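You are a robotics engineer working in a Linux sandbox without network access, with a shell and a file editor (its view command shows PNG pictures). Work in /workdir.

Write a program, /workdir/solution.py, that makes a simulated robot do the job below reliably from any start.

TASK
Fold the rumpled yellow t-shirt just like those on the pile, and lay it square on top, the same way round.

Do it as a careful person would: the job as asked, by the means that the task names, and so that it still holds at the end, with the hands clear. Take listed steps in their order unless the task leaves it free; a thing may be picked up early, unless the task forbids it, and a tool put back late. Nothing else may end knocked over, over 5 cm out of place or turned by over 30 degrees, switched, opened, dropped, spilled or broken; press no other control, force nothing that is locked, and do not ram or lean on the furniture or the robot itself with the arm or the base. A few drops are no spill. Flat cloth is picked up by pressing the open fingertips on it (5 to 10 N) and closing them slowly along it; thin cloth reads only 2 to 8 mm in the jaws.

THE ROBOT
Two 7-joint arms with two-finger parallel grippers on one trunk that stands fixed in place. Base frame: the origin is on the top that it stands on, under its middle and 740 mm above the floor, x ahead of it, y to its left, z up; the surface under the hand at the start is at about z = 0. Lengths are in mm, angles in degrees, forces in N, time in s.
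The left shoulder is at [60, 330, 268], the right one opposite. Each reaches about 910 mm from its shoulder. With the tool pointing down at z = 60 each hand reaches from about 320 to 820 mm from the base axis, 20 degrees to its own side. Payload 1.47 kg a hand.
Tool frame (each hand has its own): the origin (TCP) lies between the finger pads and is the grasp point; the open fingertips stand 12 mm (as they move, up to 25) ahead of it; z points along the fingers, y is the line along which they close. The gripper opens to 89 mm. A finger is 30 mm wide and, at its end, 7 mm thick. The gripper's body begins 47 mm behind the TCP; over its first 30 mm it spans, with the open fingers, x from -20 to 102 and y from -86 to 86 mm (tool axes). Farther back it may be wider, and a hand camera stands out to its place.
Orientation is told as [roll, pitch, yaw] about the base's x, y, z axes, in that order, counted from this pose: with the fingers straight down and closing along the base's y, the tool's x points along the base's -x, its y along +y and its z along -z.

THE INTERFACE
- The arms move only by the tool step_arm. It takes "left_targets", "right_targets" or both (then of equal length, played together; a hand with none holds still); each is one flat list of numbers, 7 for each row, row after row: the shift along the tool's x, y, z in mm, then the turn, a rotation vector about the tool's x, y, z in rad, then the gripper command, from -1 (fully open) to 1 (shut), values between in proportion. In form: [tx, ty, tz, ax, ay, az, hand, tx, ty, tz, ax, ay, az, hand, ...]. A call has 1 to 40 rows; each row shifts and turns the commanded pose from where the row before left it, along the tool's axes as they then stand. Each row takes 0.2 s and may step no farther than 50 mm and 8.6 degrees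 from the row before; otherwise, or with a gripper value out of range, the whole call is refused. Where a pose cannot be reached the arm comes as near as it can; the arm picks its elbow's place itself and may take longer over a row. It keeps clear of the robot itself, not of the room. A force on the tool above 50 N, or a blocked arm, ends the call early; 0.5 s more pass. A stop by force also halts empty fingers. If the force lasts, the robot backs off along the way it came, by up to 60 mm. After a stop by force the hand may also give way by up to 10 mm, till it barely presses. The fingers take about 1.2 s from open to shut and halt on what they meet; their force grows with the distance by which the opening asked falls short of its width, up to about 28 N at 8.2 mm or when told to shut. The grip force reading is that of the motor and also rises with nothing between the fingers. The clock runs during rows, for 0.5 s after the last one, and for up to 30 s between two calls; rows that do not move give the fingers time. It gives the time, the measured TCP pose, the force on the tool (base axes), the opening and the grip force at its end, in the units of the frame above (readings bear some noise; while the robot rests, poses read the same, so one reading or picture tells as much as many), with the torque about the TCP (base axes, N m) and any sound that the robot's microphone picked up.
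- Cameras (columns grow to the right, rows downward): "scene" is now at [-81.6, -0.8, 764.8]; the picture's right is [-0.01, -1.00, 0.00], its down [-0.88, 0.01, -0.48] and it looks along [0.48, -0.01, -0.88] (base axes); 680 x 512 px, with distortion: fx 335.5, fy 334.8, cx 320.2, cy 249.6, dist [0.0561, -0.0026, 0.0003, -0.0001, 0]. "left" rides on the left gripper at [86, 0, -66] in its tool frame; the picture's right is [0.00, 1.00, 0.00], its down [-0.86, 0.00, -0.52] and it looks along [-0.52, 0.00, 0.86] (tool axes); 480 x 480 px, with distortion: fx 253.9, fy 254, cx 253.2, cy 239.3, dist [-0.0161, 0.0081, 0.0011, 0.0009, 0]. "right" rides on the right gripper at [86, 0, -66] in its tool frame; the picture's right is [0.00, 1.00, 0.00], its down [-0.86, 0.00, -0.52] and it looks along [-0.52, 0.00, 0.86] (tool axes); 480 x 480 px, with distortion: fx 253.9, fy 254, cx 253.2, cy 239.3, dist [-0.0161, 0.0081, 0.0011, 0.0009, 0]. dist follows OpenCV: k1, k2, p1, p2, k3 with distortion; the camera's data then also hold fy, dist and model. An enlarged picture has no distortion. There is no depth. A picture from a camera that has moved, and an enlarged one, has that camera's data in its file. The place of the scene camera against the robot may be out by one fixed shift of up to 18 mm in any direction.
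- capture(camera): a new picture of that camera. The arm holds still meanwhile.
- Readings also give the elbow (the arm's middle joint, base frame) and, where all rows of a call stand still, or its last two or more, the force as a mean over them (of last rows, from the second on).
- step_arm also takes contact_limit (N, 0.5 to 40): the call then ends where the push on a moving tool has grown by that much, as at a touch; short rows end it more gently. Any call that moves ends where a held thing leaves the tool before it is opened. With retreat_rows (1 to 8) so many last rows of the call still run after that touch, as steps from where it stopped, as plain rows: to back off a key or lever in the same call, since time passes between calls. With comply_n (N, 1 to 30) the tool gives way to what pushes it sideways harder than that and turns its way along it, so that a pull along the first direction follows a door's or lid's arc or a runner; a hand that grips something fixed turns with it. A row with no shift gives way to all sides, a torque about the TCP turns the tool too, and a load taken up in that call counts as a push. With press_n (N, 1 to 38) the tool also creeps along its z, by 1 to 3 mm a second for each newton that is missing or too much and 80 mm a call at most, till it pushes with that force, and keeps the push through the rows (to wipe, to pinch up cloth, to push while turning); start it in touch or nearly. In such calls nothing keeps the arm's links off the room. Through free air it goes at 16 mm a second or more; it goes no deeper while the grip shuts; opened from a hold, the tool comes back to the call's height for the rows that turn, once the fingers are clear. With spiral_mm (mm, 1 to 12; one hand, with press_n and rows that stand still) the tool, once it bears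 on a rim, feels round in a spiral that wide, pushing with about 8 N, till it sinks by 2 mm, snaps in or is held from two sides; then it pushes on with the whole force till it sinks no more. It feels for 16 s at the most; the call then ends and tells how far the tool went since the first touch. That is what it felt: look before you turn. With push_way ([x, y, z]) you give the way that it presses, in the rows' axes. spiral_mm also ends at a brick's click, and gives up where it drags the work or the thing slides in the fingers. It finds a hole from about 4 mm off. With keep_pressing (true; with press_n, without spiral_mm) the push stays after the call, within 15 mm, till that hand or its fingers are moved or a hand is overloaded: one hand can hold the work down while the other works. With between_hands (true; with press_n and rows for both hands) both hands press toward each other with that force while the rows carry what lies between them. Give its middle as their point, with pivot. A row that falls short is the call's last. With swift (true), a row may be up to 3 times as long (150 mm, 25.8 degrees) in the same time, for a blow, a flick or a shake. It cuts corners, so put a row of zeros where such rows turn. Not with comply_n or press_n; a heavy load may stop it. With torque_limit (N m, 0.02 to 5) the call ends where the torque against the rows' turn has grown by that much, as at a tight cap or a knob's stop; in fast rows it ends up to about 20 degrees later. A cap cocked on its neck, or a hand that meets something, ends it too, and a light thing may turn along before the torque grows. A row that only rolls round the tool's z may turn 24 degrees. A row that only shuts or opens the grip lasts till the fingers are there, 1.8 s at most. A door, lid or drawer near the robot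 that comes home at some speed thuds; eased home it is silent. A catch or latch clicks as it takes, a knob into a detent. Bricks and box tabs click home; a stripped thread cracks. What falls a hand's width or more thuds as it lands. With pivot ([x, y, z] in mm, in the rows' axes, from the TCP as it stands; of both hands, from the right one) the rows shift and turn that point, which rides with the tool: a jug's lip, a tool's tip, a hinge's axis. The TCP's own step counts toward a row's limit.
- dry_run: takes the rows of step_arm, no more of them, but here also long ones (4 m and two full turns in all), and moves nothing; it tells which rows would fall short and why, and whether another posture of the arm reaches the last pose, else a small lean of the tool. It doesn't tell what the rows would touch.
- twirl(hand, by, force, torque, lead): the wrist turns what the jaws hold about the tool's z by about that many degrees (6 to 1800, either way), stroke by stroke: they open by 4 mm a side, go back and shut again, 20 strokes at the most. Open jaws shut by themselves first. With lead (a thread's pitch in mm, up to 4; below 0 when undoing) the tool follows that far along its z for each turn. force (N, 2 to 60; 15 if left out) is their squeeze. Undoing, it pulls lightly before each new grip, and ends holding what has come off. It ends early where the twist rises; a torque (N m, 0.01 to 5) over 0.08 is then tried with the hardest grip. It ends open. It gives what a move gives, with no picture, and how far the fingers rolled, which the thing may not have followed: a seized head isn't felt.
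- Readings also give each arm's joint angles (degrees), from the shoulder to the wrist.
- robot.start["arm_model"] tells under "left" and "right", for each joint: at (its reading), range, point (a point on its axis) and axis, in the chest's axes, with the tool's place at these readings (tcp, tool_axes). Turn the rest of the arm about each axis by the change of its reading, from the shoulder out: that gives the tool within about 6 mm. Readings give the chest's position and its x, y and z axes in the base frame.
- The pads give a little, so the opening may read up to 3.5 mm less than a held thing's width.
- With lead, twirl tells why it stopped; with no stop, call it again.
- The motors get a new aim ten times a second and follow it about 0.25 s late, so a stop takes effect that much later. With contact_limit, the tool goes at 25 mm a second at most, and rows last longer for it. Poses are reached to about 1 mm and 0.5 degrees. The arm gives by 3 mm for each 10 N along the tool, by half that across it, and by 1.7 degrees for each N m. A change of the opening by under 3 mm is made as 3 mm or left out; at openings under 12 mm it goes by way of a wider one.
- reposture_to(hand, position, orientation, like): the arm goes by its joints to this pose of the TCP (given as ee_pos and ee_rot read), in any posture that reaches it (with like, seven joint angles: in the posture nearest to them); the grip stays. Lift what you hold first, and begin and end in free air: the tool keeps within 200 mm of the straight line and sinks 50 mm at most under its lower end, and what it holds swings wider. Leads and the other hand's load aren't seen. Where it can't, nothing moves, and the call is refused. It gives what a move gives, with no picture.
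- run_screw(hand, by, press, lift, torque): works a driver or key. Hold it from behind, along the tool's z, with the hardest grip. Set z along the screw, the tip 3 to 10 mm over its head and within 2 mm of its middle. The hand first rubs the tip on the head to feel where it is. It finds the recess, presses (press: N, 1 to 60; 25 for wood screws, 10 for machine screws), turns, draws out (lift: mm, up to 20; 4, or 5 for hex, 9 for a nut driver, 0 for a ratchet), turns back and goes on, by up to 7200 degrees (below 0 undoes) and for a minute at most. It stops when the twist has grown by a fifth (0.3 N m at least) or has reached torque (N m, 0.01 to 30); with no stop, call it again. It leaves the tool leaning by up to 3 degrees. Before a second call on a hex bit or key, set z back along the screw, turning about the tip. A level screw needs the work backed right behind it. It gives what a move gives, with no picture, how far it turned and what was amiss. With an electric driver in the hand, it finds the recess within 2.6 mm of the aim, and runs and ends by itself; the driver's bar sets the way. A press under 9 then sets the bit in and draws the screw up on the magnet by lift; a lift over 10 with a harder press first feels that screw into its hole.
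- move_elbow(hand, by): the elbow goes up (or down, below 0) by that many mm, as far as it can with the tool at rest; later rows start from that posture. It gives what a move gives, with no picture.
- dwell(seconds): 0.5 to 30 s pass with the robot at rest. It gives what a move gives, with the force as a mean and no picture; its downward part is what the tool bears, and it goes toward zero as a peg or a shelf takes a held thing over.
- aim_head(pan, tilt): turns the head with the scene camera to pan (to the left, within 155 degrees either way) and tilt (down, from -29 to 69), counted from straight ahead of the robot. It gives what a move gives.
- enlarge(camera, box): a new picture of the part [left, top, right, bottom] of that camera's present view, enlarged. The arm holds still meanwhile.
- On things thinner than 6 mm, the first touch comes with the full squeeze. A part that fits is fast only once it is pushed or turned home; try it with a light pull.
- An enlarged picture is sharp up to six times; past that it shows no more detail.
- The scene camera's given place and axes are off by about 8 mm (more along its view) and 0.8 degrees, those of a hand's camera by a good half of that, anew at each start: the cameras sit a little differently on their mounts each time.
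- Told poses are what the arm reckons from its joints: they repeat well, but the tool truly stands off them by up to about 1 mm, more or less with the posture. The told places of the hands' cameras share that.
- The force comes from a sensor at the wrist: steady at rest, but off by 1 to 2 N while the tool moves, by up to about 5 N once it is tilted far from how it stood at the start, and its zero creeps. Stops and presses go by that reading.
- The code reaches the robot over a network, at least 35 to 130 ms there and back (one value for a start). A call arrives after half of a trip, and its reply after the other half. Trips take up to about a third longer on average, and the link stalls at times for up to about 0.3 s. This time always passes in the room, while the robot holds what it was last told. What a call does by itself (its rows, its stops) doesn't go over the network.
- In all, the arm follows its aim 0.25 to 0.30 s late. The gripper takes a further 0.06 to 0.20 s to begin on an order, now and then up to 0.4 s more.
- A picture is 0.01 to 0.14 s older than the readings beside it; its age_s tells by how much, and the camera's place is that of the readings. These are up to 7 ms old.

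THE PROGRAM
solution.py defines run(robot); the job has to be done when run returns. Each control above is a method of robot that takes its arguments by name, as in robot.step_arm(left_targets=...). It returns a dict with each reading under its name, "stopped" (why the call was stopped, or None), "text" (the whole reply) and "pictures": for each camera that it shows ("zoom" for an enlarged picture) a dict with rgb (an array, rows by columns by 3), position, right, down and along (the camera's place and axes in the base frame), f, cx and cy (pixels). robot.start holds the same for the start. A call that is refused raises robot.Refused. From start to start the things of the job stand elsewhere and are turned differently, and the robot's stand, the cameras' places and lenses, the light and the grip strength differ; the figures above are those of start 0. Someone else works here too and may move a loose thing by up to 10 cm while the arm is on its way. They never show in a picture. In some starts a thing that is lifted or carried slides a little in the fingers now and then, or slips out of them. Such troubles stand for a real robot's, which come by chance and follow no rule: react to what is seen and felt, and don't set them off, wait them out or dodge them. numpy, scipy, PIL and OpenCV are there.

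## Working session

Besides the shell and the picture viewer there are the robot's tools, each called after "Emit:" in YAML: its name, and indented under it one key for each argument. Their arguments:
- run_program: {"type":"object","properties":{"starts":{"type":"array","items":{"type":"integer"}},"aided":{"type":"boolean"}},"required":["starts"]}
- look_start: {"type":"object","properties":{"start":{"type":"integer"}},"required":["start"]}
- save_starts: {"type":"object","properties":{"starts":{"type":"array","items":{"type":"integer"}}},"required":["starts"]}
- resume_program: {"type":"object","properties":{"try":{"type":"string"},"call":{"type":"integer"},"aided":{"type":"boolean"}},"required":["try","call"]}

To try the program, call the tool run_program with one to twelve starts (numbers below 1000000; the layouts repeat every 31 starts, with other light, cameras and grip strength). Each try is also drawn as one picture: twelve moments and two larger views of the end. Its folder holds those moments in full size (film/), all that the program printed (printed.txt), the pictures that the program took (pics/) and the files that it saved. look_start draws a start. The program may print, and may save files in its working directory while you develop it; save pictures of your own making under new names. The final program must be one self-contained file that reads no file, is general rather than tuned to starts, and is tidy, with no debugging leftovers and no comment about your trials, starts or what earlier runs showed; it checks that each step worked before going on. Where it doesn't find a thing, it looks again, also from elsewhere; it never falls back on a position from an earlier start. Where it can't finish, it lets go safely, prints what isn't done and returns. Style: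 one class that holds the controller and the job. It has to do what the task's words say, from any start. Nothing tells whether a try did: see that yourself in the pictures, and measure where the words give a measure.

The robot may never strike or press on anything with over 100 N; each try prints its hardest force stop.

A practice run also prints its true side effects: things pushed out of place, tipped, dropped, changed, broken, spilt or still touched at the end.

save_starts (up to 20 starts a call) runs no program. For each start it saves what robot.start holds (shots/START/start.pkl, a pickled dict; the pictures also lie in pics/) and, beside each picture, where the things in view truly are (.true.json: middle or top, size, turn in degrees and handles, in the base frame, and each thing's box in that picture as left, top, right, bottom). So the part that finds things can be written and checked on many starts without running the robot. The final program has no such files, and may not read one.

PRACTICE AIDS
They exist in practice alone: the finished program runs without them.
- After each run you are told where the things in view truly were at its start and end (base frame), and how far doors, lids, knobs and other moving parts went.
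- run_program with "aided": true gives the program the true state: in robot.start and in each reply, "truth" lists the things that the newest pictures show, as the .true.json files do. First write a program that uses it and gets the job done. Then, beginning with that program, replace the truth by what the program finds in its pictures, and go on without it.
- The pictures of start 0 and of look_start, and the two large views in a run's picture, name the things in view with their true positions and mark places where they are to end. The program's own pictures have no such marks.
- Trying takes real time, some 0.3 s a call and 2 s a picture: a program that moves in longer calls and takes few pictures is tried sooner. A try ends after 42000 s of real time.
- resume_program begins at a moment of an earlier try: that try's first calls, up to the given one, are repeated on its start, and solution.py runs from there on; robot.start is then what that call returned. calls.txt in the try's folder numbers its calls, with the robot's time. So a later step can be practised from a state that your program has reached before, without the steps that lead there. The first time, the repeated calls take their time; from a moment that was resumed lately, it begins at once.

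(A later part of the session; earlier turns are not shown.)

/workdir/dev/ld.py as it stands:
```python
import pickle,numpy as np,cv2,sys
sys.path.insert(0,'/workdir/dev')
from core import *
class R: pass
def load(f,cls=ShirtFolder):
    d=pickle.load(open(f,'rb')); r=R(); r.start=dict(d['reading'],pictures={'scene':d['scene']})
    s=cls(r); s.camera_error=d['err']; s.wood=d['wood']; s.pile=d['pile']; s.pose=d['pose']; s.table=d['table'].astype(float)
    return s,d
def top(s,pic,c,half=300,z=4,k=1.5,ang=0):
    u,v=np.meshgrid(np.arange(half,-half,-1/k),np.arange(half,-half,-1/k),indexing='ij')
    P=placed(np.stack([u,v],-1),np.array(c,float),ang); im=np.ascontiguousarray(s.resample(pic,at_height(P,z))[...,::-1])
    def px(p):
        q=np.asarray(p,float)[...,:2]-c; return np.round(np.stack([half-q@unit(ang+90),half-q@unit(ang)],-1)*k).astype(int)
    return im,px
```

```bash
cd /workdir/dev; sed -n 1,420p job.py
```

```text
    def edges(self, cloth, shirt, stations):
        """The cloth's edges at each distance along a frame: the left one under 1, the right one under -1."""
        across = np.arange(-500, 501.0)
        points = np.stack(np.meshgrid(stations, across, indexing="ij"), -1)
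        inside = self.lookup(cloth, placed(points, shirt[:2], shirt[2])) > 0.5
        return {side: across[::-side][inside[:, ::-side].argmax(1)] * inside.any(1) for side in (1, -1)}

    def ends(self, cloth, shirt, offsets):
        """The cloth's ends at each distance to the left of a frame: the far one under 1, the near one under -1."""
        return self.edges(cloth, shirt - [0, 0, 90], -np.asarray(offsets))

    def daisy_place(self, daisy, shirt, height):
        """Where on the shirt its daisy shows, if it lies at that height; None unless most of it does."""
        if daisy.sum() * CELL ** 2 < 0.6 * DAISY_AREA:
            return None
        return local(self.shadow(at_height(self.grid[daisy].mean(0), 4.0), height), shirt[:2], shirt[2])

    def hem_corner(self, cloth, shirt, side):
        """The tip and direction of the cloth's corner at one end of the hem."""
        points = local(self.outline(cloth), shirt[:2], shirt[2])
        score = points @ unit(135 * side) - 2 * np.maximum(length(points - SHIRT_SIDE[0] * side) - 70, 0)
        return placed(points[score > score.max() - 3].mean(0), shirt[:2], shirt[2]), shirt[2] + 135 * side

    def sleeve(self, cloth, shirt, side):
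        """The tip and direction of the outermost cloth that can be pinched on one side, at the sleeves' level."""
        places = self.grid[self.inside_by(cloth) > 20]
        points = local(places, shirt[:2], shirt[2])
        score = (side * points[:, 1] - 0.02 * (points[:, 0] - SLEEVE) ** 2
                 - 4 * np.maximum(55 - self.lookup(self.from_pile, places), 0))
        direction = shirt[2] + 90 * side
        return places[score.argmax()] + 20 * unit(direction), direction

    def free_tips(self, cloth):
        """The tips of the cloth that are in plain sight and away from the hands."""
        hidden = self.hidden()
        return [tip for tip in self.tips(cloth) if not self.lookup(hidden, tip[0] + 10 * unit(tip[1]))
                and all(length(tip[0] - self.pose[hand][:2]) > 70 for hand in HANDS if self.holds(hand))]

    def find_hem(self, cloth, holder=None):
        """Seek a straight edge of the hem's length between free square corners, else between one and the holder.

        Returns the corner (tip, direction) that each hand has to take for both to hold the hem, or None.
        """
        depth, hidden = self.inside_by(cloth), self.hidden()
        square = [tip[:2] for tip in self.free_tips(cloth) if tip[2] < 120]
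        free = [(a[0], b[0], 308, dict(zip(HANDS, sorted((a, b), key=lambda tip: -tip[0][1]))))
                for a, b in itertools.combinations(square, 2)]
        held = [(tip[0], self.pose[holder][:2], 284, {OTHER[holder]: tip}) for tip in square if holder]

        def flaw(edge):
            a, b, expected, corners = edge
            between = np.linspace(a, b, 21)[2:-2]
            astray = np.abs(self.lookup(depth, between)) * (self.lookup(hidden, between) < 0.5)
            skew = max(abs(abs(wrap(direction - bearing(a + b - 2 * tip))) - 133)
                       for tip, direction in corners.values())
            flaws = np.array([abs(length(b - a) - expected) / 32, astray.max() / 17, skew / 23])
            self.note("hem?", a, b.round(), flaws.round(2))
            return 0.8 * flaws.max() + 0.2 * flaws.mean()

        for edges in (free, held):
            least, best = min(((flaw(edge), edge[3]) for edge in edges), key=lambda pair: pair[0], default=(1, None))
            if least < 1:
                return best
        return None

    def look(self, around):
        """Masks of the shirt and its daisy, from an enlarged picture that takes in the given points of the table."""
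        picture = self.zoom(at_height(self.hull(around)[:, None] + 90 * unit(np.arange(0, 360, 45)), 0.0))
        cloth, daisy = self.see_shirt(picture)
        self.note("look", picture)
        if cloth.sum() * CELL ** 2 < 12000:
            raise Lost("the shirt is not where it was laid")
        return cloth, daisy

    def search(self, find):
        """What find(picture) gives; where that is None, it is tried with the head and the empty hands turned aside."""
        found = find(self.capture())
        if found is None:
            for pan, y in ((-25, 160), (25, 160), (0, 560)):
                self.move({hand: self.goal(hand, [340, y * SIDE[hand]]) for hand in HANDS}, 80)
                found = find(self.aim(pan))
                if found is not None:
                    break
            self.move({hand: self.parked(hand) for hand in HANDS}, 80)
            self.aim(0)
        return found

    def see_heap(self, picture):
        """The mask of the shirt, wherever on the table it lies, or None."""
        cloth, _ = self.see_shirt(picture)
        return self.look(self.grid[cloth])[0] if cloth.sum() * CELL ** 2 > 14000 else None

    def see_pile(self, picture):
        rough = self.find_pile(picture, PILE_TOP)
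        if rough is None:
            return None
        picture = self.zoom(at_height(rough[:2] + 200 * unit(np.arange(0, 360, 45)), PILE_TOP))
        self.note("pile picture", picture)
        return self.find_pile(picture, PILE_TOP)

    def locate_pile(self):
        """Find the pile, also after it has been moved, and map the room round it."""
        pile = self.search(self.see_pile)
        if pile is None:
            raise GiveUp("the pile is not in sight") if self.pile is None else Lost("the pile is covered")
        self.pile = pile
        self.map_room()

    def watch_pile(self):
        """Follow the pile if someone has moved it."""
        picture = self.capture()
        rough = self.find_pile(picture, PILE_TOP)
        if rough is not None and length(rough[:2] - self.pile[:2]) > 25:
            pile = self.see_pile(picture)
            if pile is not None:
                self.pile = pile
                self.map_room()

    # -------------------------------------------------------------- planning
    # A frame is [x, y, direction]. Cloth that is laid out trails from the frame's origin along its
    # direction. Its way is 1 if the left hand is on the frame's left, else -1.

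    def map_room(self):
        """Maps of how much room there is for cloth and for each hand, on the table and high above it."""
        self.from_pile = -self.inside_by(self.fill(placed(FOLDED_OUTLINE * PILE_SIZE, self.pile[:2], self.pile[2])))
        from_post = length(self.grid - [30, 0])
        radius = {hand: length(self.grid - SHOULDER[hand]) for hand in HANDS}
        self.clear = np.minimum.reduce([self.from_pile - 20, from_post - 70, radius["left"] - 80, radius["right"] - 80,
                                        self.grid[..., 0] - 60])
        self.room = np.minimum.reduce([self.clear, self.table + 5, -self.inside_by(self.pile_shadow(4.0, 10))])
        for hand in HANDS:
            self.aloft[hand] = np.minimum.reduce([radius[OTHER[hand]] - 210, from_post - 135, radius[hand] - 165,
                                                  0.6 * (790 - radius[hand]), self.grid[..., 0] - 100])
            self.ease[hand] = np.minimum.reduce([self.aloft[hand], self.from_pile - 55, self.table - 15])
        self.way = min((1, -1), key=lambda way: max(
            length(placed([0, 50 * way * SIDE[hand]], self.pile[:2], self.pile[2]) - SHOULDER[hand]) for hand in HANDS))
        self.stage = self.place_to_drape(480, 280, 1)

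    @staticmethod
    def arms_apart(points):
        """How far apart the arms are, seen from above, with the hands at these points; negative if they cross."""
        gaps, crossed = [], True
        for hand in HANDS:
            reach = points[hand] - SHOULDER[hand]
            other = local(points[OTHER[hand]], SHOULDER[hand], bearing(reach))
            gaps.append(np.hypot(np.maximum(other[..., 0] - length(reach), 0), other[..., 1]))
            crossed = crossed & (SIDE[hand] * other[..., 1] > 0)
        return np.minimum(*gaps) * np.where(crossed, -1, 1)

    def best_place(self, liked, turns, margins):
        """The frame, facing liked plus one of the turns, that leaves the most room; and what its lack of room costs.

        margins(at, apart) lists the margins. at(map, points) is the map's least value at points of the
        frame, and apart(points) is the room between the arms with each hand at its point.
        """
        origins = self.grid[100:420:6, 160:641:6].reshape(-1, 2)
        best = None
        for turn in turns:
            def at(plan, points):
                cells = np.round((placed(points, origins[:, None], liked + turn) - PLAN_CORNER) / CELL).astype(int)
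                return plan[tuple(np.clip(cells[..., i], 0, PLAN_SHAPE[i] - 1) for i in (0, 1))].min(-1)

            def apart(points):
                return self.arms_apart({hand: placed(points[hand], origins, liked + turn) for hand in HANDS}) - 110

            values = np.array(margins(at, apart))
            cost = (np.maximum(45 - values, 0) ** 2 + 6 * np.minimum(values, 0) ** 2).sum(0)
            cost += 0.01 * origins[:, 1] ** 2 + 0.5 * turn ** 2
            i = np.argmin(cost)
            if best is None or cost[i] < best[1]:
                best = np.r_[origins[i], liked + turn], cost[i], values[:, i]
        self.note("place", best[0], round(best[1]), best[2].round())
        return best[:2]

    def past_pile(self, at, end, ahead, aside):
        """The margin, weighted heavily, by which a hand passes the pile as it touches down at end from ahead."""
        return 45 + 4 * (at(self.from_pile, [[end + ahead * x, aside] for x, _ in TOUCHDOWN[1:]]) - 50)

    def place_to_draw(self, hand):
        """Where one hand can drag the hanging shirt out, from the frame's origin along its direction."""
        from_other = length(self.grid - self.parked(OTHER[hand])[:2]) - 190
        return self.best_place(90 * SIDE[hand], np.arange(-60, 61, 15), lambda at, apart: [
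            at(self.room, [[x, y] for x in (-30, 100, 200) for y in (-100, 100)]), at(self.clear, [[300, 0]]) + 25,
            at(self.aloft[hand], [[0, 0]]) - 70, at(self.aloft[hand], [[DRAW, 0]]) - 30, at(from_other, [[0, 0]]),
            at(self.ease[OTHER[hand]], [[40, -60], [40, 60]]) - 30, apart({hand: [DRAW, 0], OTHER[hand]: [60, 0]})])[0]

    def place_to_drape(self, width, drop, way):
        """Where the hands can lay the stretched shirt out that way and reach its trailing corners."""
        side = {hand: way * SIDE[hand] * width / 2 for hand in HANDS}
        return self.best_place(90 - 90 * way, np.arange(-40, 41, 10), lambda at, apart: [
            at(self.room, cover([[0, width / 2], [drop, width / 3], [drop, -width / 3], [0, -width / 2]])),
            *(at(self.ease[hand], [[0, side[hand]]]) - 10 for hand in HANDS),
            *(self.past_pile(at, 0, 1, side[hand]) for hand in HANDS),
            *(at(self.ease[hand], [[drop - 20, 0.6 * side[hand]]]) for hand in HANDS),
            *(apart({hand: [0, side[hand]], OTHER[hand]: [drop - 20, 0.45 * side[hand]]}) for hand in HANDS),
            *(at(self.aloft[hand], [[drop + 50, side[hand]]]) + 20 for hand in HANDS)])[0]

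    def place_to_swap(self, way):
        """Where, and on what bend, the hem can be put down so that either hand reaches either of its corners."""
        def place(liked):
            def margins(at, apart):
                values = [at(self.room, cover([[0, 150], [130, 150], [130, -150], [0, -150]])),
                          at(self.clear, [[SWAP_RUN - 80, y] for y in (-120, 0, 120)]) + 20,
                          self.past_pile(at, 14, 1, 145), self.past_pile(at, 14, 1, -145)]
                for x, line, plan in ((14, 90 * way, self.ease), (14, -90 * way, self.ease),
                                      (SWAP_RUN, 90 * way + bend, self.aloft)):
                    points = {hand: [x, 0] + 145 * SIDE[hand] * unit(line) for hand in HANDS}
                    values += [apart(points), *(at(plan[hand], [points[hand]]) for hand in HANDS)]
                return values

            bend = wrap(90 - liked - 90 * way) / 2
            return *self.best_place(liked, np.arange(-24, 25, 6), margins), bend

        frame, _, bend = min(place(90), place(-90), key=lambda choice: choice[1])
        return frame, bend

    def place_to_fold(self, start, end):
        """Where the shirt can be laid flat and folded, its collar the same way as the pile's.

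        The hands that lay it come down from start to end, as counted from its hem.
        """
        def margins(at, apart):
            values = [at(self.room, cover(SHIRT * [1, 0.9])), at(self.room, SHIRT) + 15,
                      at(self.clear, [[470, t] for t in (-170, 0, 170)]) + 25,
                      at(self.clear, [[s, t] for s in CREASE_ENDS for t in (-195, 195)]) + 10]
            for hand in HANDS:
                side = self.way * SIDE[hand]
                values += [at(self.ease[hand], [[end, 145 * side], [CROSS_CREASE, 57 * side]]),
                           at(self.aloft[hand], [[start, 145 * side]]) + 20,
                           self.past_pile(at, end, np.sign(start - end), 145 * side)]
                ends = [{one: [s, SIDE_CREASE * side] for one, s in zip(order, CREASE_ENDS)}
                        for order in (HANDS, HANDS[::-1])]
                values.append(np.maximum(*(np.minimum.reduce([
                    apart(points), *(at(self.ease[one], [[s, t], [s, -0.7 * t]]) for one, (s, t) in points.items())])
                    for points in ends)))
            return values

        return self.best_place(90 - 90 * self.way, np.arange(-64, 65, 8), margins)[0]

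    # -------------------------------------------------------------- handling

    def headings(self, hand, point, direction):
        """The headings at which the jaws close across direction and both fingertips meet the table."""
        arm = bearing(point - SHOULDER[hand])
        lean = length(self.reach_lean(hand, np.r_[point, TIP, 0, 0, 0]))
        slack = np.degrees(np.arcsin(min(1, 5 / max(lean, 1))))
        twists = wrap(direction - arm + np.array([0, 180]))
        twists += np.clip(wrap(2 * twists) / 2, -slack, slack) - wrap(2 * twists) / 2
        return [arm + twist for twist in twists if abs(twist) < TWIST + 12]

    def facing(self, hand, point, direction, start=None):
        """The heading, reached by the shorter turn, at which the held corner points in direction."""
        heading = (self.pose[hand] if start is None else start)[3]
        arm = bearing(np.asarray(point) - SHOULDER[hand])
        return np.clip(heading + wrap(direction - self.outward[hand] - heading), arm - TWIST, arm + TWIST)

    def tip_pose(self, hand, point, height, heading, lean=(0, 0), opening=0):
        """The pose that brings the fingertips to a point and height."""
        pose = np.r_[point, height + TIP, heading, lean, opening]
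        for _ in range(2):
            pose[:3] = np.r_[point, height] - TIP * self.attitude(hand, pose[None])[0].apply([0, 0, 1])
        return pose

    def grip_pose(self, hand, point, heading, lean=(0, 0), level=0):
        """The pose in which the open fingertips stand just over cloth that lies on a level."""
        return self.tip_pose(hand, point, level + 6 + 0.27 * length(lean), heading, lean, PINCH)

    def backed(self, hand, pose, by):
        """A pose with the hand drawn back along its fingers."""
        position = pose[:3] - by * self.attitude(hand, pose[None])[0].apply([0, 0, 1])
        return np.r_[position, pose[3:]]

    def ranked(self, options):
        """All pairings of the hands' possible paths, as (cost, paths), first those that suit the arms best.

        Each hand's options are (how much it is disliked, path).
        """
        def rated(hand, dislike, path):
            wound = max(abs(self.twist(hand, pose)) for pose in path)
            balls = np.array([self.arm_balls(hand, pose) for pose in path])
            cost = (dislike + 0.2 * wound + 4 * max(wound - TWIST, 0) + 0.06 * abs(path[0][3] - self.pose[hand][3])
                    + 4 * max(40 - self.lookup(self.aloft[hand], path[0][:2]), 0)
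                    + 2.5 * max(18 - min(map(self.wrist_bend, balls)), 0))
            return cost, path, balls

        ratings = [[rated(hand, *option) for option in options.get(hand, [(0, [self.pose[hand]])])] for hand in HANDS]
        choices = []
        for left, right in itertools.product(*ratings):
            gaps = self.clearance(left[2], right[2])
            cost = left[0] + right[0] + max(25 - gaps.min(), 0) + 4 * np.maximum(5 - gaps, 0).sum()
            choices.append((cost, {hand: option[1] for hand, option in zip(HANDS, (left, right)) if hand in options}))
        return sorted(choices, key=lambda choice: choice[0])

    def handiest(self, options):
        """The hand and path that suit best, of the options(hand) that each hand has for working alone."""
        choices = [self.ranked({hand: options(hand)})[0] for hand in HANDS]
        (hand, path), = min(choices, key=lambda choice: choice[0])[1].items()
        return hand, path

    def in_reach(self, choices):
        """The first of the ranked paths that a dry run finds free, if possible with room to draw back from it."""
        for back, (_, paths) in itertools.product((DRAW_BACK, 0), choices[:14]):
            if self.reachable({hand: [self.goal(hand, z=path[0][2] + 75, start=path[0]), *path,
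                                      self.backed(hand, path[-1], back)] for hand, path in paths.items()}):
                return paths
        return choices[0][1]

    def approach(self, poses):
        """Bring empty hands down to their poses from above."""
        paths = {}
        for hand, pose in poses.items():
            hover = pose[2] + 75
            paths[hand] = [self.clear_of_cloth(hand, hover), self.goal(hand, z=hover, start=pose),
                           self.goal(hand, z=pose[2] + 14, start=pose), pose]
        self.travel(paths, [60, 100, 36, 14])

    def pinch(self, poses):
        """Set the open fingertips on the cloth, press, and close them slowly along it."""
        if self.gaps(*(self.arm_balls(hand, poses.get(hand, self.pose[hand])) for hand in HANDS)).min() < -8:
            raise Lost("the hands would be in each other's way")
        try:
            self.approach(poses)
        except Lost:
            if self.reading["stopped"]:
                raise
            self.park(list(poses))
            self.approach(poses)
        for _ in range(3):
            rows = {hand: [self.goal(hand, z=self.pose[hand][2] - dip, opening=share * self.pose[hand][6])
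                           for dip, share in zip(itertools.cycle((0.2, 0)), CLOSING)] for hand in poses}
            if not self.move(rows, press_n=7):
                break
            for hand in poses:
                self.pose[hand][6] = self.reading[hand + "_gripper_width"]
        for hand in poses:
            self.pose[hand][6] = 0

    def grasp(self, paths):
        """Pinch the cloth where the hands' paths begin."""
        self.pinch({hand: path[0] for hand, path in paths.items()})
        if not all(self.holds(hand) for hand in paths):
            raise Lost("a pinch caught nothing")

    def clear_of_cloth(self, hand, z):
        """The pose at which a hand is at least at height z, and no nearer to its arm's base than is safe there."""
        offset = self.pose[hand][:2] - SHOULDER[hand]
        point = SHOULDER[hand] + offset * max(1, 175 / length(offset))
        return self.goal(hand, point, max(z, self.pose[hand][2]))

    def carry(self, paths, steps=46):
        """A move at whose end these hands still have to hold the shirt."""
        self.travel(paths, steps, 35)
        if not all(self.holds(hand) for hand in paths):
            raise Lost("the shirt slipped out of the fingers")

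    def release(self, hands=HANDS):
        self.move({hand: self.goal(hand, opening=45) for hand in hands})

    def withdraw(self, opening):
        """Open the leaning hands a little and draw them back along their fingers, so that the fold stays put."""
        rise = {hand: opening / 2 * np.sin(np.radians(length(self.pose[hand][4:6]))) for hand in HANDS}
        self.move({hand: [self.goal(hand, z=self.pose[hand][2] + share * rise[hand], opening=opening)
                          for share in (0.5, 1, 1.01)] for hand in HANDS})
        self.move({hand: self.backed(hand, self.pose[hand], DRAW_BACK) for hand in HANDS}, 20)
        self.park()

    def raise_hand(self, hand):
        """Bring a hand that is stuck low up into free air, by the first way that is open to its arm."""
        for shift, share in itertools.product(([0, 0], [60, 0], [40, 60], [40, -60]), (1, 0)):
            pose = self.pose[hand]
            if pose[2] > 190:
                return
            point = placed(shift, pose[:2], bearing(pose[:2] - SHOULDER[hand]))
            goal = self.goal(hand, point, 230, lean=share * pose[4:6])
            if self.reachable({hand: goal}):
                self.move({hand: goal})

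    def park(self, hands=HANDS):
        options = {hand: [] for hand in hands}
        for hand, rise, share in itertools.product(hands, (100, 50), (1, 0.4)):
            lifted = self.clear_of_cloth(hand, min(max(self.pose[hand][2] + rise, 125), 250))
            lifted[4:6] *= share
            options[hand].append((6 - 0.05 * rise - share, np.linspace(lifted, self.parked(hand), 6)))
        paths = self.ranked(options)[0][1]
        self.move({hand: path[[0, -1]] for hand, path in paths.items()}, [50, 110])
        for hand in 2 * hands:
            self.raise_hand(hand)
        for hand in hands:
            joints = self.reading[hand + "_joint angles"]
            if max(abs(joints[0]), abs(joints[2])) > 50 or length(self.pose[hand][:3] - self.parked(hand)[:3]) > 30:
                self.set_posture(hand)

    def put_down(self):
        """Lay whatever is held on the free part of the table and take the hands away."""
        holding = [hand for hand in HANDS if self.holds(hand)]
        if any(self.pose[hand][2] > 60 for hand in holding):
            frame, run, width = self.stage, (260, 60), np.clip(self.span(), 130, 300)
            if len(holding) == 1:
                frame, run, width = self.place_to_draw(holding[0]), (0, 190), 0
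                self.release([OTHER[holding[0]]])
                self.park([OTHER[holding[0]]])
            self.move({hand: [self.clear_of_cloth(hand, 330)] + [
                self.goal(hand, placed([x, SIDE[hand] * width / 2], frame[:2], frame[2]), z, lean=(0, 0))
                for x, z in zip(run, (max(self.pose[hand][2], 330), 70))] for hand in holding})
        self.release()
        self.park()

    # ------------------------------------------------------------- spreading

    def take_corners(self, corners, inset=20, level=0):
        """Pinch a corner (tip, direction) with each given hand.

        The splay, by which the corners point behind the line between the hands, is kept from then on, so that
        the cloth is not twisted. A hand that takes one alone leaves its wrist room for the opposite splay.
        """
        points = {hand: corners[hand][0] if hand in corners else self.pose[hand][:2] for hand in HANDS}
        paired = all(hand in corners or self.holds(hand) for hand in HANDS)
        aside = {hand: wrap(direction - bearing(tip - points[OTHER[hand]])) * paired
                 for hand, (tip, direction) in corners.items()}
```

```bash
cd /workdir/dev; sed -n 305,425p core.py
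```

```text
    def project(self, picture, points, error=None):
        """Where points of the base frame show in a picture; its camera's error is the scene camera's unless given."""
        error = self.camera_error if error is None else error
        axes = np.array([picture["right"], picture["down"], picture["along"]], float)
        axes = axes @ Rotation.from_rotvec(error[3:]).as_matrix().T
        seen = (np.asarray(points, float) - picture["position"] - error[:3]) @ axes.T
        depth = np.maximum(seen[..., 2], 1.0)
        x, y = np.clip(seen[..., 0] / depth, -1.8, 1.8), np.clip(seen[..., 1] / depth, -1.8, 1.8)
        if picture.get("dist") is not None:
            k1, k2, p1, p2, k3 = picture["dist"]
            r = x * x + y * y
            gain = 1 + r * (k1 + r * (k2 + r * k3))
            x, y = (x * gain + 2 * p1 * x * y + p2 * (r + 2 * x * x),
                    y * gain + 2 * p2 * x * y + p1 * (r + 2 * y * y))
        return np.stack([picture["f"] * x + picture["cx"], picture.get("fy", picture["f"]) * y + picture["cy"]], -1)

    def resample(self, picture, points, error=None):
        pixels = self.project(picture, points, error).astype(np.float32)
        return cv2.remap(picture["rgb"], pixels[..., 0], pixels[..., 1], cv2.INTER_LINEAR)

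    def capture(self):
        self.scene = self.robot.capture(camera="scene")["pictures"]["scene"]
        return self.scene

    def aim(self, pan):
        self.reading = self.robot.aim_head(pan=pan, tilt=HEAD_TILT)
        return self.capture()

    def zoom(self, points):
        """An enlarged picture that takes in these points."""
        pixels = self.project(self.scene, points).reshape(-1, 2)
        size = np.array(self.scene["rgb"].shape[1::-1])
        low = np.clip(pixels.min(0), 0, size - 60)
        high = np.clip(pixels.max(0), low + 60, size)
        picture = self.robot.enlarge(camera="scene", box=np.r_[low, high].astype(int).tolist())["pictures"]["zoom"]
        self.note("zoom")
        return picture

    def plan_view(self, picture, z=4.0):
        """The picture laid out on the level at height z; rows run along x, columns along y."""
        return self.resample(picture, at_height(self.grid, z))

    def shadow(self, points, z):
        """Where the scene camera sees points against the level at height z."""
        eye = np.asarray(self.scene["position"]) + self.camera_error[:3]
        points = np.asarray(points, float)
        return eye[:2] + (points[..., :2] - eye[:2]) * (eye[2] - z) / (eye[2] - points[..., 2:3])

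    @staticmethod
    def lookup(plan, points):
        cells = (np.asarray(points, float) - PLAN_CORNER) / CELL
        return ndimage.map_coordinates(plan, cells.reshape(-1, 2).T, output=float, order=1,
                                       mode="nearest").reshape(cells.shape[:-1])

    @staticmethod
    def fill(polygon):
        mask = np.zeros(PLAN_SHAPE, np.uint8)
        cells = (np.asarray(polygon) - PLAN_CORNER)[:, ::-1] / CELL
        return cv2.fillPoly(mask, [np.round(cells * 16).astype(np.int32)], 1, shift=4) > 0

    @staticmethod
    def hull(points):
        return cv2.convexHull(np.asarray(points, np.float32))[:, 0].astype(float)

    @staticmethod
    def inside_by(mask):
        """Distance to the edge of a mask, positive inside."""
        inside, outside = (cv2.distanceTransform(m.astype(np.uint8), cv2.DIST_L2, 5) for m in (mask, ~mask))
        return CELL * (np.clip(inside - outside, -1000, 1000) - np.where(mask, 0.5, -0.5))

    @staticmethod
    def largest(mask):
        labels, count = ndimage.label(mask)
        return labels == 1 + np.argmax(np.bincount(labels.ravel(), minlength=2)[1:]) if count else mask

    @staticmethod
    def despeckled(mask):
        return cv2.morphologyEx(mask.astype(np.uint8), cv2.MORPH_OPEN, np.ones((3, 3), np.uint8)) > 0

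    def hugged(self, mask, cloth):
        """The part of a mask that lies in the holes and narrow bays of the cloth."""
        return self.despeckled(mask & (self.inside_by(self.inside_by(cloth) > -60) > 52))

    def find_fingertips(self, hand, picture):
        """The pixel at which the end of the shut, black fingers shows, or None."""
        position, turn = self.measured(hand)
        across, ahead = np.meshgrid(np.arange(-75.0, 76), np.arange(-75.0, 76), indexing="ij")
        frame = turn.as_matrix()
        points = position + across[..., None] * frame[:, 0] + (ahead + TIP)[..., None] * frame[:, 2]
        light = np.log(self.resample(picture, points).max(-1).astype(np.float32) + 25)
        u, v = np.meshgrid(np.arange(-24, 25), np.arange(-26, 11), indexing="ij")
        finger = np.clip(np.maximum(np.abs(u) - 15, v) + 0.5, 0, 1).astype(np.float32)
        match = cv2.matchTemplate(light, finger, cv2.TM_CCOEFF_NORMED)
        row, column = np.unravel_index(np.argmax(match), match.shape)
        self.note("fingertip", hand, match.max(), row + 24 - 75, column + 26 - 75)
        if match.max() < 0.75:
            return None
        return position + TIP * frame[:, 2], self.project(picture, points[row + 24, column + 26])

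    def calibrate(self):
        """Show the fingertips to the scene camera and correct its place and aim by them."""
        sights = []
        for x, y, z in ((420, 230, 150), (325, 125, 140), (430, 90, 130)):
            poses = {}
            for hand in HANDS:
                position = np.array([x, y * SIDE[hand], z], float)
                ray = position - self.scene["position"]
                ray /= length(ray)
                inward = np.r_[unit(-70 * SIDE[hand]), 0.0]
                fingers = inward - ray * (inward @ ray)
                fingers /= length(fingers)
                lean = unit(bearing(fingers)) * np.degrees(np.arccos(-fingers[2]))
                upright = Rotation.from_rotvec(np.radians([-lean[1], lean[0], 0]))
                heading = wrap(2 * bearing(upright.apply(np.cross(ray, fingers)))) / 2
                poses[hand] = np.r_[position, heading, lean, 0]
            self.move(poses, 110)
            picture = self.zoom([poses[hand][:3] + [d, d, 0] for hand in HANDS for d in (-90, 90)])
            sights += [(picture, *sight) for hand in HANDS if (sight := self.find_fingertips(hand, picture))]
        if len(sights) < 2:
            raise GiveUp("the scene camera does not show the fingertips")
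```

```bash
cd /workdir/dev; sed -n 420,850p job.py
```

```text
                 for hand, (tip, direction) in corners.items()}
        self.splay = np.clip(np.mean([SIDE[hand] * aside[hand] for hand in corners]), -SPLAY, SPLAY)
        splays = (self.splay, -self.splay) if len(corners) == 1 else (self.splay,)
        options = {}
        for hand, (tip, direction) in corners.items():
            turn = wrap(90 * SIDE[hand] - direction + aside[hand]) - aside[hand]
            point = tip - inset * unit(direction)
            options[hand] = [(lean, [self.grip_pose(hand, point, heading, -lean * unit(direction), level)] + [
                self.goal(hand, [450, 150 * SIDE[hand]], 500, heading + turn + SIDE[hand] * splay, (0, 0))
                for splay in splays]) for heading in self.headings(hand, point, direction) for lean in (0, 20)]
        cost, paths = self.ranked(options)[0]
        self.note("take", {hand: np.round(path[0]).tolist() for hand, path in paths.items()}, round(cost))
        for hand, path in paths.items():
            self.outward[hand] = corners[hand][1] - path[0][3]
        self.pinch({hand: path[0] for hand, path in paths.items()})
        weak = [hand for hand in corners if self.reading[hand + "_gripper_width"] < FIRM_GRIP]
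        if weak:
            self.release(weak)
            self.grasp({hand: [self.goal(hand, paths[hand][0][:2] - 14 * unit(corners[hand][1]), start=paths[hand][0])]
                        for hand in weak})

    def take_hem(self, cloth, shirt):
        """Pinch the hem's corners of the laid shirt, each with the hand that has to hold it for the last lay."""
        self.take_corners({hand: self.hem_corner(cloth, shirt, self.way * SIDE[hand]) for hand in HANDS})

    def take_shoulders(self, cloth, shirt):
        """Pinch the laid shirt where its shoulders meet its sleeves."""
        corners = {}
        for hand in HANDS:
            side = self.way * SIDE[hand]
            along, across = SHOULDER_TIP * [1, side]
            end = np.clip(self.ends(cloth, shirt, [across])[1][0], along - 20, along + 8)
            corners[hand] = placed([end, across], shirt[:2], shirt[2]), shirt[2] + 45 * side
        self.take_corners(corners, 26)

    def take_tip(self):
        """Pinch the sharpest tip of the crumpled shirt. Returns the hand that holds it."""
        self.watch_pile()
        if self.over_pile and self.see_heap(self.scene) is None:
            self.take_off_pile()
        cloth = self.search(self.see_heap)
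        if cloth is None:
            raise GiveUp("the shirt is not in sight")
        choices = [(angle + 0.5 * max(30 - self.lookup(self.ease[hand], tip), 0) + 0.05 * length(tip - SHOULDER[hand]),
                    hand, tip, direction) for tip, direction, angle in self.tips(cloth) for hand in HANDS
                   if self.lookup(self.ease[hand], tip) > -45]
        if not choices:
            raise GiveUp("no corner of the shirt is within reach")
        _, hand, tip, direction = min(choices, key=lambda choice: choice[0])
        self.take_corners({hand: (tip, direction)}, 23)
        return hand

    def take_off_pile(self):
        """Lift the shirt off the pile, each time by another part, and put it down on the table."""
        tip = placed(next(self.pile_grips), self.pile[:2], self.pile[2])
        hand = max(HANDS, key=lambda hand:
                   min(self.lookup(self.aloft[hand], tip), 40) - 0.02 * length(tip - SHOULDER[hand]))
        self.take_corners({hand: (tip, bearing(tip - SHOULDER[hand]))}, 0, self.pile[3] + 16)
        self.carry({hand: self.clear_of_cloth(hand, 400)})
        self.put_down()
        self.over_pile = False
        self.locate_pile()

    def draw_out(self, hand):
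        """Hang the shirt from one hand, drag its lower end over the table and pinch that with the other."""
        *start, direction = self.place_to_draw(hand)
        top = self.goal(hand, start, 560, self.facing(hand, start, direction), (0, 0))
        self.carry({hand: [self.clear_of_cloth(hand, 240), top]}, 60)
        self.over_pile = False
        drag = [self.goal(hand, placed([x, 0], start, direction), z) for x, z in ((15, 490), (DRAW, 250))]
        self.carry({hand: drag}, 36)
        cloth, _ = self.look(placed([[x, y] for x in (-60, DRAW) for y in (-120, 120)], start, direction))
        tips = self.tips(cloth)
        if not tips:
            raise Lost("the shirt's lower end does not show")
        self.take_corners({OTHER[hand]: min(tips, key=lambda tip: tip[0] @ unit(direction) + 0.3 * tip[2])[:2]}, 23)

    def pair(self, middle, z, line, width, start=None):
        """Poses of both hands, width apart on a line that runs from the right hand to the left."""
        poses = {}
        for hand in HANDS:
            point, last = middle + SIDE[hand] * width / 2 * unit(line), start and start[hand]
            heading = self.facing(hand, point, line - 90 + SIDE[hand] * (90 + self.splay), last)
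            poses[hand] = self.goal(hand, point, z, heading, (0, 0))
        return poses

    def span(self):
        return length(self.measured("left")[0] - self.measured("right")[0])

    def swing(self, middle, z, line, width):
        """Poses that take both hands, width apart, to a line in three even stages."""
        left, right = (self.pose[hand][:3] for hand in HANDS)
        first = np.r_[(left + right)[:2] / 2, max(left[2], right[2], 110), bearing(left - right)]
        last = np.r_[middle, z, 90 + wrap(line - 90)]
        first[3] = 90 + wrap(first[3] - 90)
        stages = []
        for share in (0.33, 0.67, 1):
            x, y, z, line = first + share * (last - first)
            stages.append(self.pair(np.array([x, y]), z, line, width, stages[-1] if stages else None))
        return stages

    def hold_up(self):
        """Lift the shirt by both hands and draw it taut. Returns how far it hangs and the way that lays it face up."""
        middle, line = placed([200, 0], self.stage[:2], self.stage[2]), self.stage[2] + 90
        stages = [{hand: self.clear_of_cloth(hand, 70) for hand in HANDS}]
        stages += self.swing(middle, 520, line, max(self.span() - 15, 230))
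        self.carry({hand: [poses[hand] for poses in stages] for hand in HANDS}, [46, 70, 80, 70])
        self.move(self.pair(middle, 520, line, 570), 5, contact_limit=3)
        if not all(self.holds(hand) for hand in HANDS):
            raise Lost("the shirt slipped out of the fingers")
        drop, face_near = self.see_hanging()
        return drop, -1 if face_near else 1

    def lay(self, frame, way, drop, run, bend=0):
        """Drag the hanging shirt down over the table, from run ahead of the frame's origin back to it.

        The line between the hands starts turned by bend. A hand that comes near the pile stays above it.
        """
        width, line = self.span() - 8, frame[2] + 90 * way
        stages = self.swing(placed([run, 0], frame[:2], frame[2]), max(drop + 70, 380), line + bend, width)
        for x, z in ((run, drop + 20), *TOUCHDOWN):
            stages.append(self.pair(placed([x, 0], frame[:2], frame[2]), z, line + bend * x / run, width, stages[-1]))
        for poses, hand in itertools.product(stages[:5], HANDS):
            poses[hand][4] = -np.clip(0.16 * (260 - min(pose[0] for pose in poses.values())), 0, 26)
        for poses, hand in itertools.product(stages, HANDS):
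            if self.lookup(self.from_pile, poses[hand][:2]) < 36:
                poses[hand][2] = max(poses[hand][2], self.pile[3] + TIP + 25)
        self.carry({hand: [poses[hand] for poses in stages] for hand in HANDS}, [60, 60, 55, 40, 34, 34, 34, 20])

    def drape(self, way, drop, holder):
        """Lay the stretched shirt out that way and take its hem if that shows, else the tip that trails farthest.

        The holder is a hand that may keep its corner for the hem. Returns the hand that took such a tip, if any.
        """
        drop = np.clip(drop, 240, 450)
        frame = self.place_to_drape(self.span(), drop - 30, way)
        self.lay(frame, way, drop, drop + 40)
        cloth, _ = self.look(placed([[x, y] for x in (0, 340) for y in (-240, 240)], frame[:2], frame[2]))
        if corners := self.find_hem(cloth, holder):
            self.release(list(corners))
            self.take_corners(corners)
            return None
        tips = self.free_tips(cloth)
        if not tips:
            raise Lost("no corner of the shirt lies free")
        tip = max(tips, key=lambda tip: local(tip[0], frame[:2], frame[2])[0] - 0.7 * tip[2])
        hand = min(HANDS, key=lambda hand: length(tip[0] - self.pose[hand][:2]))
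        self.release([hand])
        self.take_corners({hand: tip[:2]}, 23)
        return hand

    def lay_out(self, frame, way, start, end, bend=0):
        """Lay the shirt out in a frame and let go. Returns its mask and that of its daisy.

        The hands come down from start to end, as counted from its hem.
        """
        ahead = 1 if start > end else -1
        held = np.r_[placed([end, 0], frame[:2], frame[2]), frame[2] + 90 - 90 * ahead]
        self.lay(held, ahead * way, SHIRT_DROP if start > end else SHIRT_DROP - 40, abs(start - end), bend)
        self.release()
        self.park()
        self.watch_pile()
        return self.look(placed(SHIRT, frame[:2], frame[2]))

    def swap_hands(self, way):
        """Put the hem down crosswise and hold it up again, each of its corners in the other hand."""
        frame, bend = self.place_to_swap(way)
        self.take_hem(self.lay_out(frame, way, 14 + SWAP_RUN, 14, bend)[0], frame)
        self.hold_up()

    def lay_flat(self):
        """Lay the shirt out by its hem; while that helps, lay it again by its shoulders and its hem in turn.

        Returns its mask and frame once it lies flat and face up; else the hands take its sleeves.
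        """
        by_hem = True
        for lays in range(4):
            start, end = BY_HEM if by_hem else BY_SHOULDERS
            frame = self.place_to_fold(start, end)
            cloth, daisy = self.lay_out(frame, self.way, start, end)
            shirt, matched = self.match_shirt(cloth, frame)
            sides = self.edges(cloth, shirt, np.arange(110.0, 231, 15))
            width = (sides[1] - sides[-1]).min()
            hem = self.ends(cloth, shirt, [-SIDE_CREASE, SIDE_CREASE])[-1].max()
            place = self.daisy_place(daisy, shirt, 4.0)
            astray = np.inf if place is None else length(place - [DAISY, 0])
            self.note("flat", shirt.round(), round(matched, 2), width, hem, daisy.sum() * CELL ** 2, place, by_hem)
            if astray < 16 and matched > 0.78 - 0.03 * lays and width > 292 - 4 * lays and hem < 32 + 8 * lays:
                return cloth, shirt
            face_down = daisy.sum() * CELL ** 2 < 0.2 * DAISY_AREA and matched > 0.65 and width > 270
            if lays == 3 or not (face_down or (astray < 36 and width > 250)):
                break
            by_hem = face_down or not by_hem
            (self.take_hem if by_hem else self.take_shoulders)(cloth, shirt)
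            self.hold_up()
            if face_down:
                self.swap_hands(-self.way)
        self.take_corners({hand: self.sleeve(cloth, frame, self.way * SIDE[hand]) for hand in HANDS})
        return None

    def spread(self):
        """Change grips until the hands hold the hem, and lay the shirt flat, face up. Returns its mask and frame.

        Each drape runs the other way than the one before, so the corner taken last is not turned over.
        """
        self.draw_out(self.take_tip())
        trail, holder, holds = 1, None, []
        for _ in range(GRIPS):
            drop, way = self.hold_up()
            holds.append((self.span(), drop))
            if 240 < self.span() < 356 and drop > 345:
                if way != self.way:
                    self.swap_hands(way)
                if flat := self.lay_flat():
                    return flat
                trail, holder, drop = -self.way, None, self.hold_up()[0]
            elif len(holds) > 3 and np.abs(np.subtract(holds[-2:], holds[-4:-2])).max() < 25:
                raise Lost("the same grips keep coming back")
            trail, holder = -trail, self.drape(trail, drop, holder)
        raise Lost("the shirt does not come to lie flat")

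    # --------------------------------------------------------------- folding

    def tuck_side(self, cloth, shirt, side, crease):
        """Lift one side by the ends of its crease, swing it under and lay the crease back. Returns the new masks."""
        hem = self.ends(cloth, shirt, crease[0] + [-25, 25])[-1].max()
        shoulder = self.ends(cloth, shirt, crease[1] + [-22, 22])[1].min()
        stations = np.clip([hem + 14, shoulder - 8], [10, 360], [80, CREASE_ENDS[1]])
        ends = placed(np.c_[stations, np.interp(stations, CREASE_ENDS, crease)], shirt[:2], shirt[2])
        inward = shirt[2] - 90 * side
        far, high, beyond = TUCKS[side]
        arc = ((30, 30, 0), (0.7 * far, 0.76 * high, 0), (far, high, 0), (70 - beyond, 58, 0.5), (14 - beyond, 14, 1))
        choices = []
        for order in (HANDS, HANDS[::-1]):
            options = {}
            for hand, point, stretch in zip(order, ends, (-4, 4)):
                taut = point + stretch * unit(shirt[2])
                options[hand] = [(45 - lean[0] + 0.4 * abs(lean[1]), [self.grip_pose(hand, point, heading)] + [
                    self.tip_pose(hand, taut + x * unit(inward), z, heading, share * placed(lean, 0, inward))
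                    for x, z, share in arc]) for heading in self.headings(hand, point, shirt[2]) for lean in TUCK_LEANS]
            choices += self.ranked(options)[:3]
        paths = self.in_reach(sorted(choices, key=lambda choice: choice[0]))
        self.note("tuck", side, stations, crease.round())
        self.grasp(paths)
        self.carry({hand: path[1:4] for hand, path in paths.items()}, 30)
        self.carry({hand: path[4:] for hand, path in paths.items()}, 22)
        self.withdraw(24)
        return self.look(placed(SHIRT, shirt[:2], shirt[2]))

    def folded_edge(self, cloth, shirt, side):
        """Where a folded side runs at the two ends of its crease."""
        stations = np.arange(70.0, 371, 20)
        edge = self.edges(cloth, shirt, stations)[side]
        line = np.polyfit(stations, edge, 1)
        self.note("edge", side, edge.astype(int).tolist(), np.polyval(line, CREASE_ENDS).round())
        if np.abs(edge - np.polyval(line, stations)).max() > 14 or np.abs(side * edge - 88).max() > 42:
            raise Lost("a side did not go under")
        return np.polyval(line, CREASE_ENDS)

    def tuck_sides(self, cloth, shirt):
        """Fold both sides under. Returns the frame of the strip that is left, at its cross crease, and its width."""
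        aside = SIDE_CREASE - self.narrowing / 2
        cloth, daisy = self.tuck_side(cloth, shirt, 1, np.full(2, aside))
        left, place = self.folded_edge(cloth, shirt, 1), self.daisy_place(daisy, shirt, 10.0)
        half = aside + 6 if place is None else np.interp(place[0], CREASE_ENDS, left) - place[1]
        crease = left - np.clip(half, aside - 7, aside + 9) - aside + SECOND_CREASE
        cloth, daisy = self.tuck_side(cloth, shirt, -1, crease)
        left, right = (self.folded_edge(cloth, shirt, side) for side in (1, -1))
        hem, collar = placed(np.c_[CREASE_ENDS, (left + right) / 2], shirt[:2], shirt[2])
        strip = np.r_[hem, shirt[2] + wrap(bearing(collar - hem) - shirt[2])]
        place = self.daisy_place(daisy, strip, 16.0)
        self.note("strip", strip.round(1), (left - right).round(), round(half), place, daisy.sum() * CELL ** 2,
                  np.percentile(local(self.grid[cloth], hem, strip[2])[:, 0], [0.1, 99.95]).round())
        if place is None or abs(place[1]) > 18 or np.abs(left - right + self.narrowing - STRIP_WIDTH).max() > 28:
            raise Lost("the folded sides did not leave an even strip")
        if self.ends(cloth, strip, np.arange(-70, 71, 5))[1].max() < place[0] + 122:
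            raise Lost("the collar is turned over")
        return np.r_[placed([place[0] - DAISY + CROSS_CREASE, 0], hem, strip[2]), strip[2]], (left - right).mean()

    def rolled(self, hand, path, strip):
        """How far a hand has rolled outward about the strip's length since its pinch, at each stage of the landing."""
        leans = path[:, 4:6] + self.reach_lean(hand, path)
        first, last = local(leans[0], 0, strip[2]), local(leans[-len(LANDING):], 0, self.pile[2])
        return self.way * SIDE[hand] * (first[1] - last[:, 1])

    def stack_paths(self, hand, strip, width):
        """The options for a hand to lift the strip by its cross crease and draw it, doubled, onto the pile.

        The wider the strip, the farther the hand rolls; where it falls short of that, the side beyond it bulges.
        """
        roll = CROSS_ROLL + np.clip(0.5 * (width + self.narrowing - STRIP_WIDTH), -6, 4)
        side = self.way * SIDE[hand]
        across = side * (width / 2 - CROSS_GRIP)
        point = placed([0, across], strip[:2], strip[2])
        top = self.pile[3]
        pile = np.r_[self.pile[:2], strip[2] + wrap(self.pile[2] - strip[2])]
        above = np.r_[placed([LANDING[0][0], 0], pile[:2], pile[2]), pile[2]]
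        stages = [(strip, 0, 50, 0), (strip, 0, top + 245, 0)]
        stages += [(strip + share * (above - strip), 0, top + 250, 0) for share in (0.33, 0.67, 1)]
        stages += [(pile, x, top + z, share) for x, z, share in LANDING]
        options = []
        for heading, spread, last in itertools.product(self.headings(hand, point, strip[2] + 90),
                                                       (2, 12, 20, 28, 36, 44), (35, 20, 5, -10, -25)):
            path = [self.grip_pose(hand, point, heading, placed([0, -side * spread], 0, strip[2]))]
            for frame, x, z, share in stages:
                lean = placed([share * last, -side * (spread + roll)], 0, frame[2])
                path.append(self.tip_pose(hand, placed([x, across + 2 * side], frame[:2], frame[2]), z,
                                          heading + frame[2] - strip[2], lean))
            path = np.array(path)
            leans = path[[0, -1], 4:6] + self.reach_lean(hand, path[[0, -1]])
            tilts = local(leans, 0, np.array([strip[2], pile[2]]))[:, 0]
            options.append((3.5 * np.abs(self.rolled(hand, path, strip) - roll).max() + 4 * abs(tilts[0])
                            + abs(spread - 12) + 0.6 * (35 - tilts[1]) + 0.3 * abs(last - tilts[1]), path))
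        return options

    def pat(self):
        """Press the laid shirt down with the open fingertips, where its folded sleeves lift it."""
        points = placed([[ahead, 0] for ahead in PATS], self.pile[:2], self.pile[2])
        hand, path = self.handiest(lambda hand: [
            (0.03 * length(points[0] - SHOULDER[hand]),
             [self.tip_pose(hand, point, self.pile[3] + rise, heading, opening=80)
              for point in points for rise in (65, 0)])
            for heading in self.headings(hand, points[0], self.pile[2])])
        for above, below in zip(path[::2], path[1::2]):
            self.move({hand: above}, 80)
            self.move({hand: below}, 12, contact_limit=7)
            self.move({hand: above}, 30)
        self.park([hand])

    def stack(self, strip, width):
        """Fold the strip in half by lifting it at its middle, lay it on the pile and see that it lies well."""
        self.locate_pile()
        bare = self.survey(self.pile[3])
        paths = self.in_reach(self.ranked({hand: self.stack_paths(hand, strip, width) for hand in HANDS}))
        uneven = sum(self.way * SIDE[hand] * self.rolled(hand, path, strip).mean() for hand, path in paths.items())
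        self.note("rolled", round(width), {hand: self.rolled(hand, path, strip).round() for hand, path in paths.items()})
        for path in paths.values():
            path[-len(LANDING) - 1:, :2] += np.clip(0.6 * uneven, -7, 7) * unit(self.pile[2] + 90)
        self.grasp(paths)
        self.over_pile = True
        self.carry({hand: path[1:7] for hand, path in paths.items()}, [30, 40, 36, 36, 30, 20])
        self.note("carried")
        self.carry({hand: path[7:] for hand, path in paths.items()}, 22)
        self.withdraw(30)
        self.pat()
        self.compare(bare, self.survey(self.pile[3] + LAID_HEIGHT))

    # -------------------------------------------------------------- checking

    def overlook(self):
        """A picture from a hand's camera held straight over the pile."""
        def options(hand):
            for heading in bearing(self.pile[:2] - SHOULDER[hand]) + np.array([0, -50, 50, -95, 95]):
                pose = np.r_[self.pile[:2], 340, heading, 15 * unit(heading), OPEN]
                for _ in range(3):
                    pose[:3] = np.r_[self.pile[:2], 430] - self.attitude(hand, pose[None])[0].apply(HAND_CAMERA)
                yield 4 * length(self.reach_lean(hand, pose)), [pose]

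        hand, path = self.handiest(options)
        self.move({hand: path}, 110)
        picture = self.robot.capture(camera=hand)["pictures"][hand]
        self.note("pile picture", picture)
        self.move({hand: self.parked(hand)}, 110)
        return picture

    def survey(self, height):
        """How far the cloth at that height reaches along each of the pile's four sides, and where its daisy lies."""
        plan = self.resample(self.overlook(), at_height(self.grid, height), np.zeros(6))
        near = (self.from_pile < 90) & (plan.max(-1) > 0)
        wood = self.wood_colour(plan, near & (self.from_pile > 30) & (self.table > 60))
        yellow, white, heart = self.colours(plan, wood)
        cloth = self.despeckled(yellow & near)
        daisy = self.largest(self.hugged((white | heart) & near, cloth))
        cloth = self.largest(cv2.dilate(daisy.astype(np.uint8), np.ones((5, 5), np.uint8)).astype(bool) | cloth)
        sides = self.edges(cloth, self.pile[:3], np.arange(-130.0, 131, 2))
        ends = self.ends(cloth, self.pile[:3], np.arange(-110.0, 111, 2))
        reach = np.array([np.percentile(profile, [60, 99]) for profile in (ends[1], -ends[-1], sides[1], -sides[-1])])
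        points = local(self.grid[daisy], self.pile[:2], self.pile[2])
        self.note("survey", reach.round().tolist(), len(points) * CELL ** 2, points.sum(0) / max(len(points), 1))
        return reach, points

    def compare(self, bare, laid):
        """See from the surveys before and after that the shirt lies square on the pile, as neat as those under it.

        If it has come out wide, any further fold is made narrower.
        """
        overhang, jut = (laid[0] - bare[0])[:, 1], (laid[0] @ [-1, 1])[1:]
        if len(laid[1]) * CELL ** 2 < 0.8 * DAISY_AREA:
            raise Lost("the shirt's front does not lie smooth on top")
        shift = laid[1].mean(0) - (bare[1].mean(0) if len(bare[1]) else [-DAISY_OFFSET, 0])
        self.note("laid", overhang.round(), jut.round(), shift.round())
        self.narrowing = np.clip(self.narrowing + 0.4 * (overhang[2:].sum() - 6), 0, 10)
        if overhang.max() > 20 or np.abs(overhang.reshape(2, 2).sum(1)).max() > 22 or (np.abs(shift) > [26, 20]).any():
            raise Lost("the shirt does not lie square on the pile")
        if jut.max() > 15:
            raise Lost("cloth sticks out of the pile")

    # ------------------------------------------------------------------- job

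    def prepare(self):
        for hand in HANDS:
            self.set_posture(hand)
        self.aim(0)
        self.calibrate()
        self.move({hand: self.parked(hand) for hand in HANDS}, 110)
        self.find_table(self.capture())
        self.locate_pile()

    def work(self):
        self.prepare()
        for _ in range(ATTEMPTS):
            try:
                self.stack(*self.tuck_sides(*self.spread()))
                return
            except Lost as trouble:
                print(f"Starting over: {trouble}.")
                self.put_down()
            if self.reading["clock"] > LAST_START:
                break
        raise GiveUp("it could not be folded neatly")

    def run(self):
        try:
            self.work()
        except (GiveUp, self.robot.Refused) as reason:
            print(f"The shirt is not folded on the pile: {reason}.")
            if any(self.holds(hand) for hand in self.pose):
                self.put_down()
```

```bash
cd /workdir/dev; cat h3.py; cat h2.py; ls ..; ls ../tries 2>/dev/null | tail -5
```

```text
"""find_table on the recorded picture of unaided tries"""
import sys,glob,json,numpy as np,cv2
exec(open('core.py').read()+open('job.py').read())
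def pic(f):
    d=json.load(open(f[:-4]+'.json')); d['rgb']=cv2.imread(f)[...,::-1].copy(); return d
for r in sorted(sum((glob.glob(f'../runs/{a}*') for a in sys.argv[1].split(',')),[])):
    F=sorted(glob.glob(r+'/pics/*_scene.png'))
    s=ShirtFolder.__new__(ShirtFolder); s.camera_error=np.zeros(6); s.grid=PLAN_CORNER+CELL*np.stack(np.indices(PLAN_SHAPE),-1)
    o=[]; s.note=lambda *w:o.append([round(float(x)) for x in w[1:]])
    s.find_table(pic(F[2])); print(r[8:],F[2][-13:-10],o)
"""h2.py cols k RUN [all] : hand-camera pictures of unaided tries, laid out on the true pile's frame (piles.txt), with the program's survey"""
import sys,re,glob,json,os,numpy as np,cv2
exec(open('core.py').read()+open('job.py').read())
import ld
cols,k=int(sys.argv[1]),float(sys.argv[2]); ims=[]
P={l.split()[0]:np.array(l.split()[1:],float) for l in open('piles.txt')}
def pic(f):
    d=json.load(open(f[:-4]+'.json')); d['rgb']=cv2.imread(f)[...,::-1].copy(); return d
for r in sorted(sum((glob.glob(f'../runs/{a}*') for a in sys.argv[3].split(',')),[])):
    st=r.split('start')[1]; x,y,a=P[st][:3]
    s=ShirtFolder.__new__(ShirtFolder); s.camera_error=np.zeros(6); s.grid=PLAN_CORNER+CELL*np.stack(np.indices(PLAN_SHAPE),-1)
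    s.narrowing=0; s.pile=np.array([x,y,a+90,55]); s.table=np.full(PLAN_SHAPE,500.)
    s.from_pile=-s.inside_by(s.fill(placed(FOLDED_OUTLINE*PILE_SIZE,s.pile[:2],s.pile[2])))
    F=[f for f in sorted(glob.glob(r+'/pics/*.png')) if ('left' in f or 'right' in f) and '000_' not in f]
    pairs=list(zip(F[::2],F[1::2]))
    for b,l in pairs if len(sys.argv)>4 else pairs[-1:]:
        s.overlook=lambda:pic(b); bare=s.survey(55); s.overlook=lambda:pic(l); laid=s.survey(85)
        txt=[]; s.note=lambda *w:txt.append(' '.join(str(x) for x in w[1:]))
        try: s.compare(bare,laid); ok='ok'
        except Lost: ok='BAD'
        t=re.sub(r'\. *',' ',txt[0] if txt else ''); del s.note
        im,px=ld.top(s,pic(l),s.pile[:2],150,z=73,k=k,ang=s.pile[2]); cv2.polylines(im,[px(placed(FOLDED_OUTLINE*PILE_SIZE,s.pile[:2],s.pile[2]))],True,(255,0,0),1)
        cv2.putText(im,st+' '+ok+' '+t,(3,13),0,.42,(255,255,0),1); ims.append(cv2.resize(im,(int(300*k),)*2)); print(st,os.path.basename(l),ok,t)
while len(ims)%cols: ims.append(ims[0]*0)
cv2.imwrite('/tmp/a.png',np.vstack([np.hstack(ims[i:i+cols]) for i in range(0,len(ims),cols)]))
__pycache__
dev
pics
runs
shots
solution.py
start0
```

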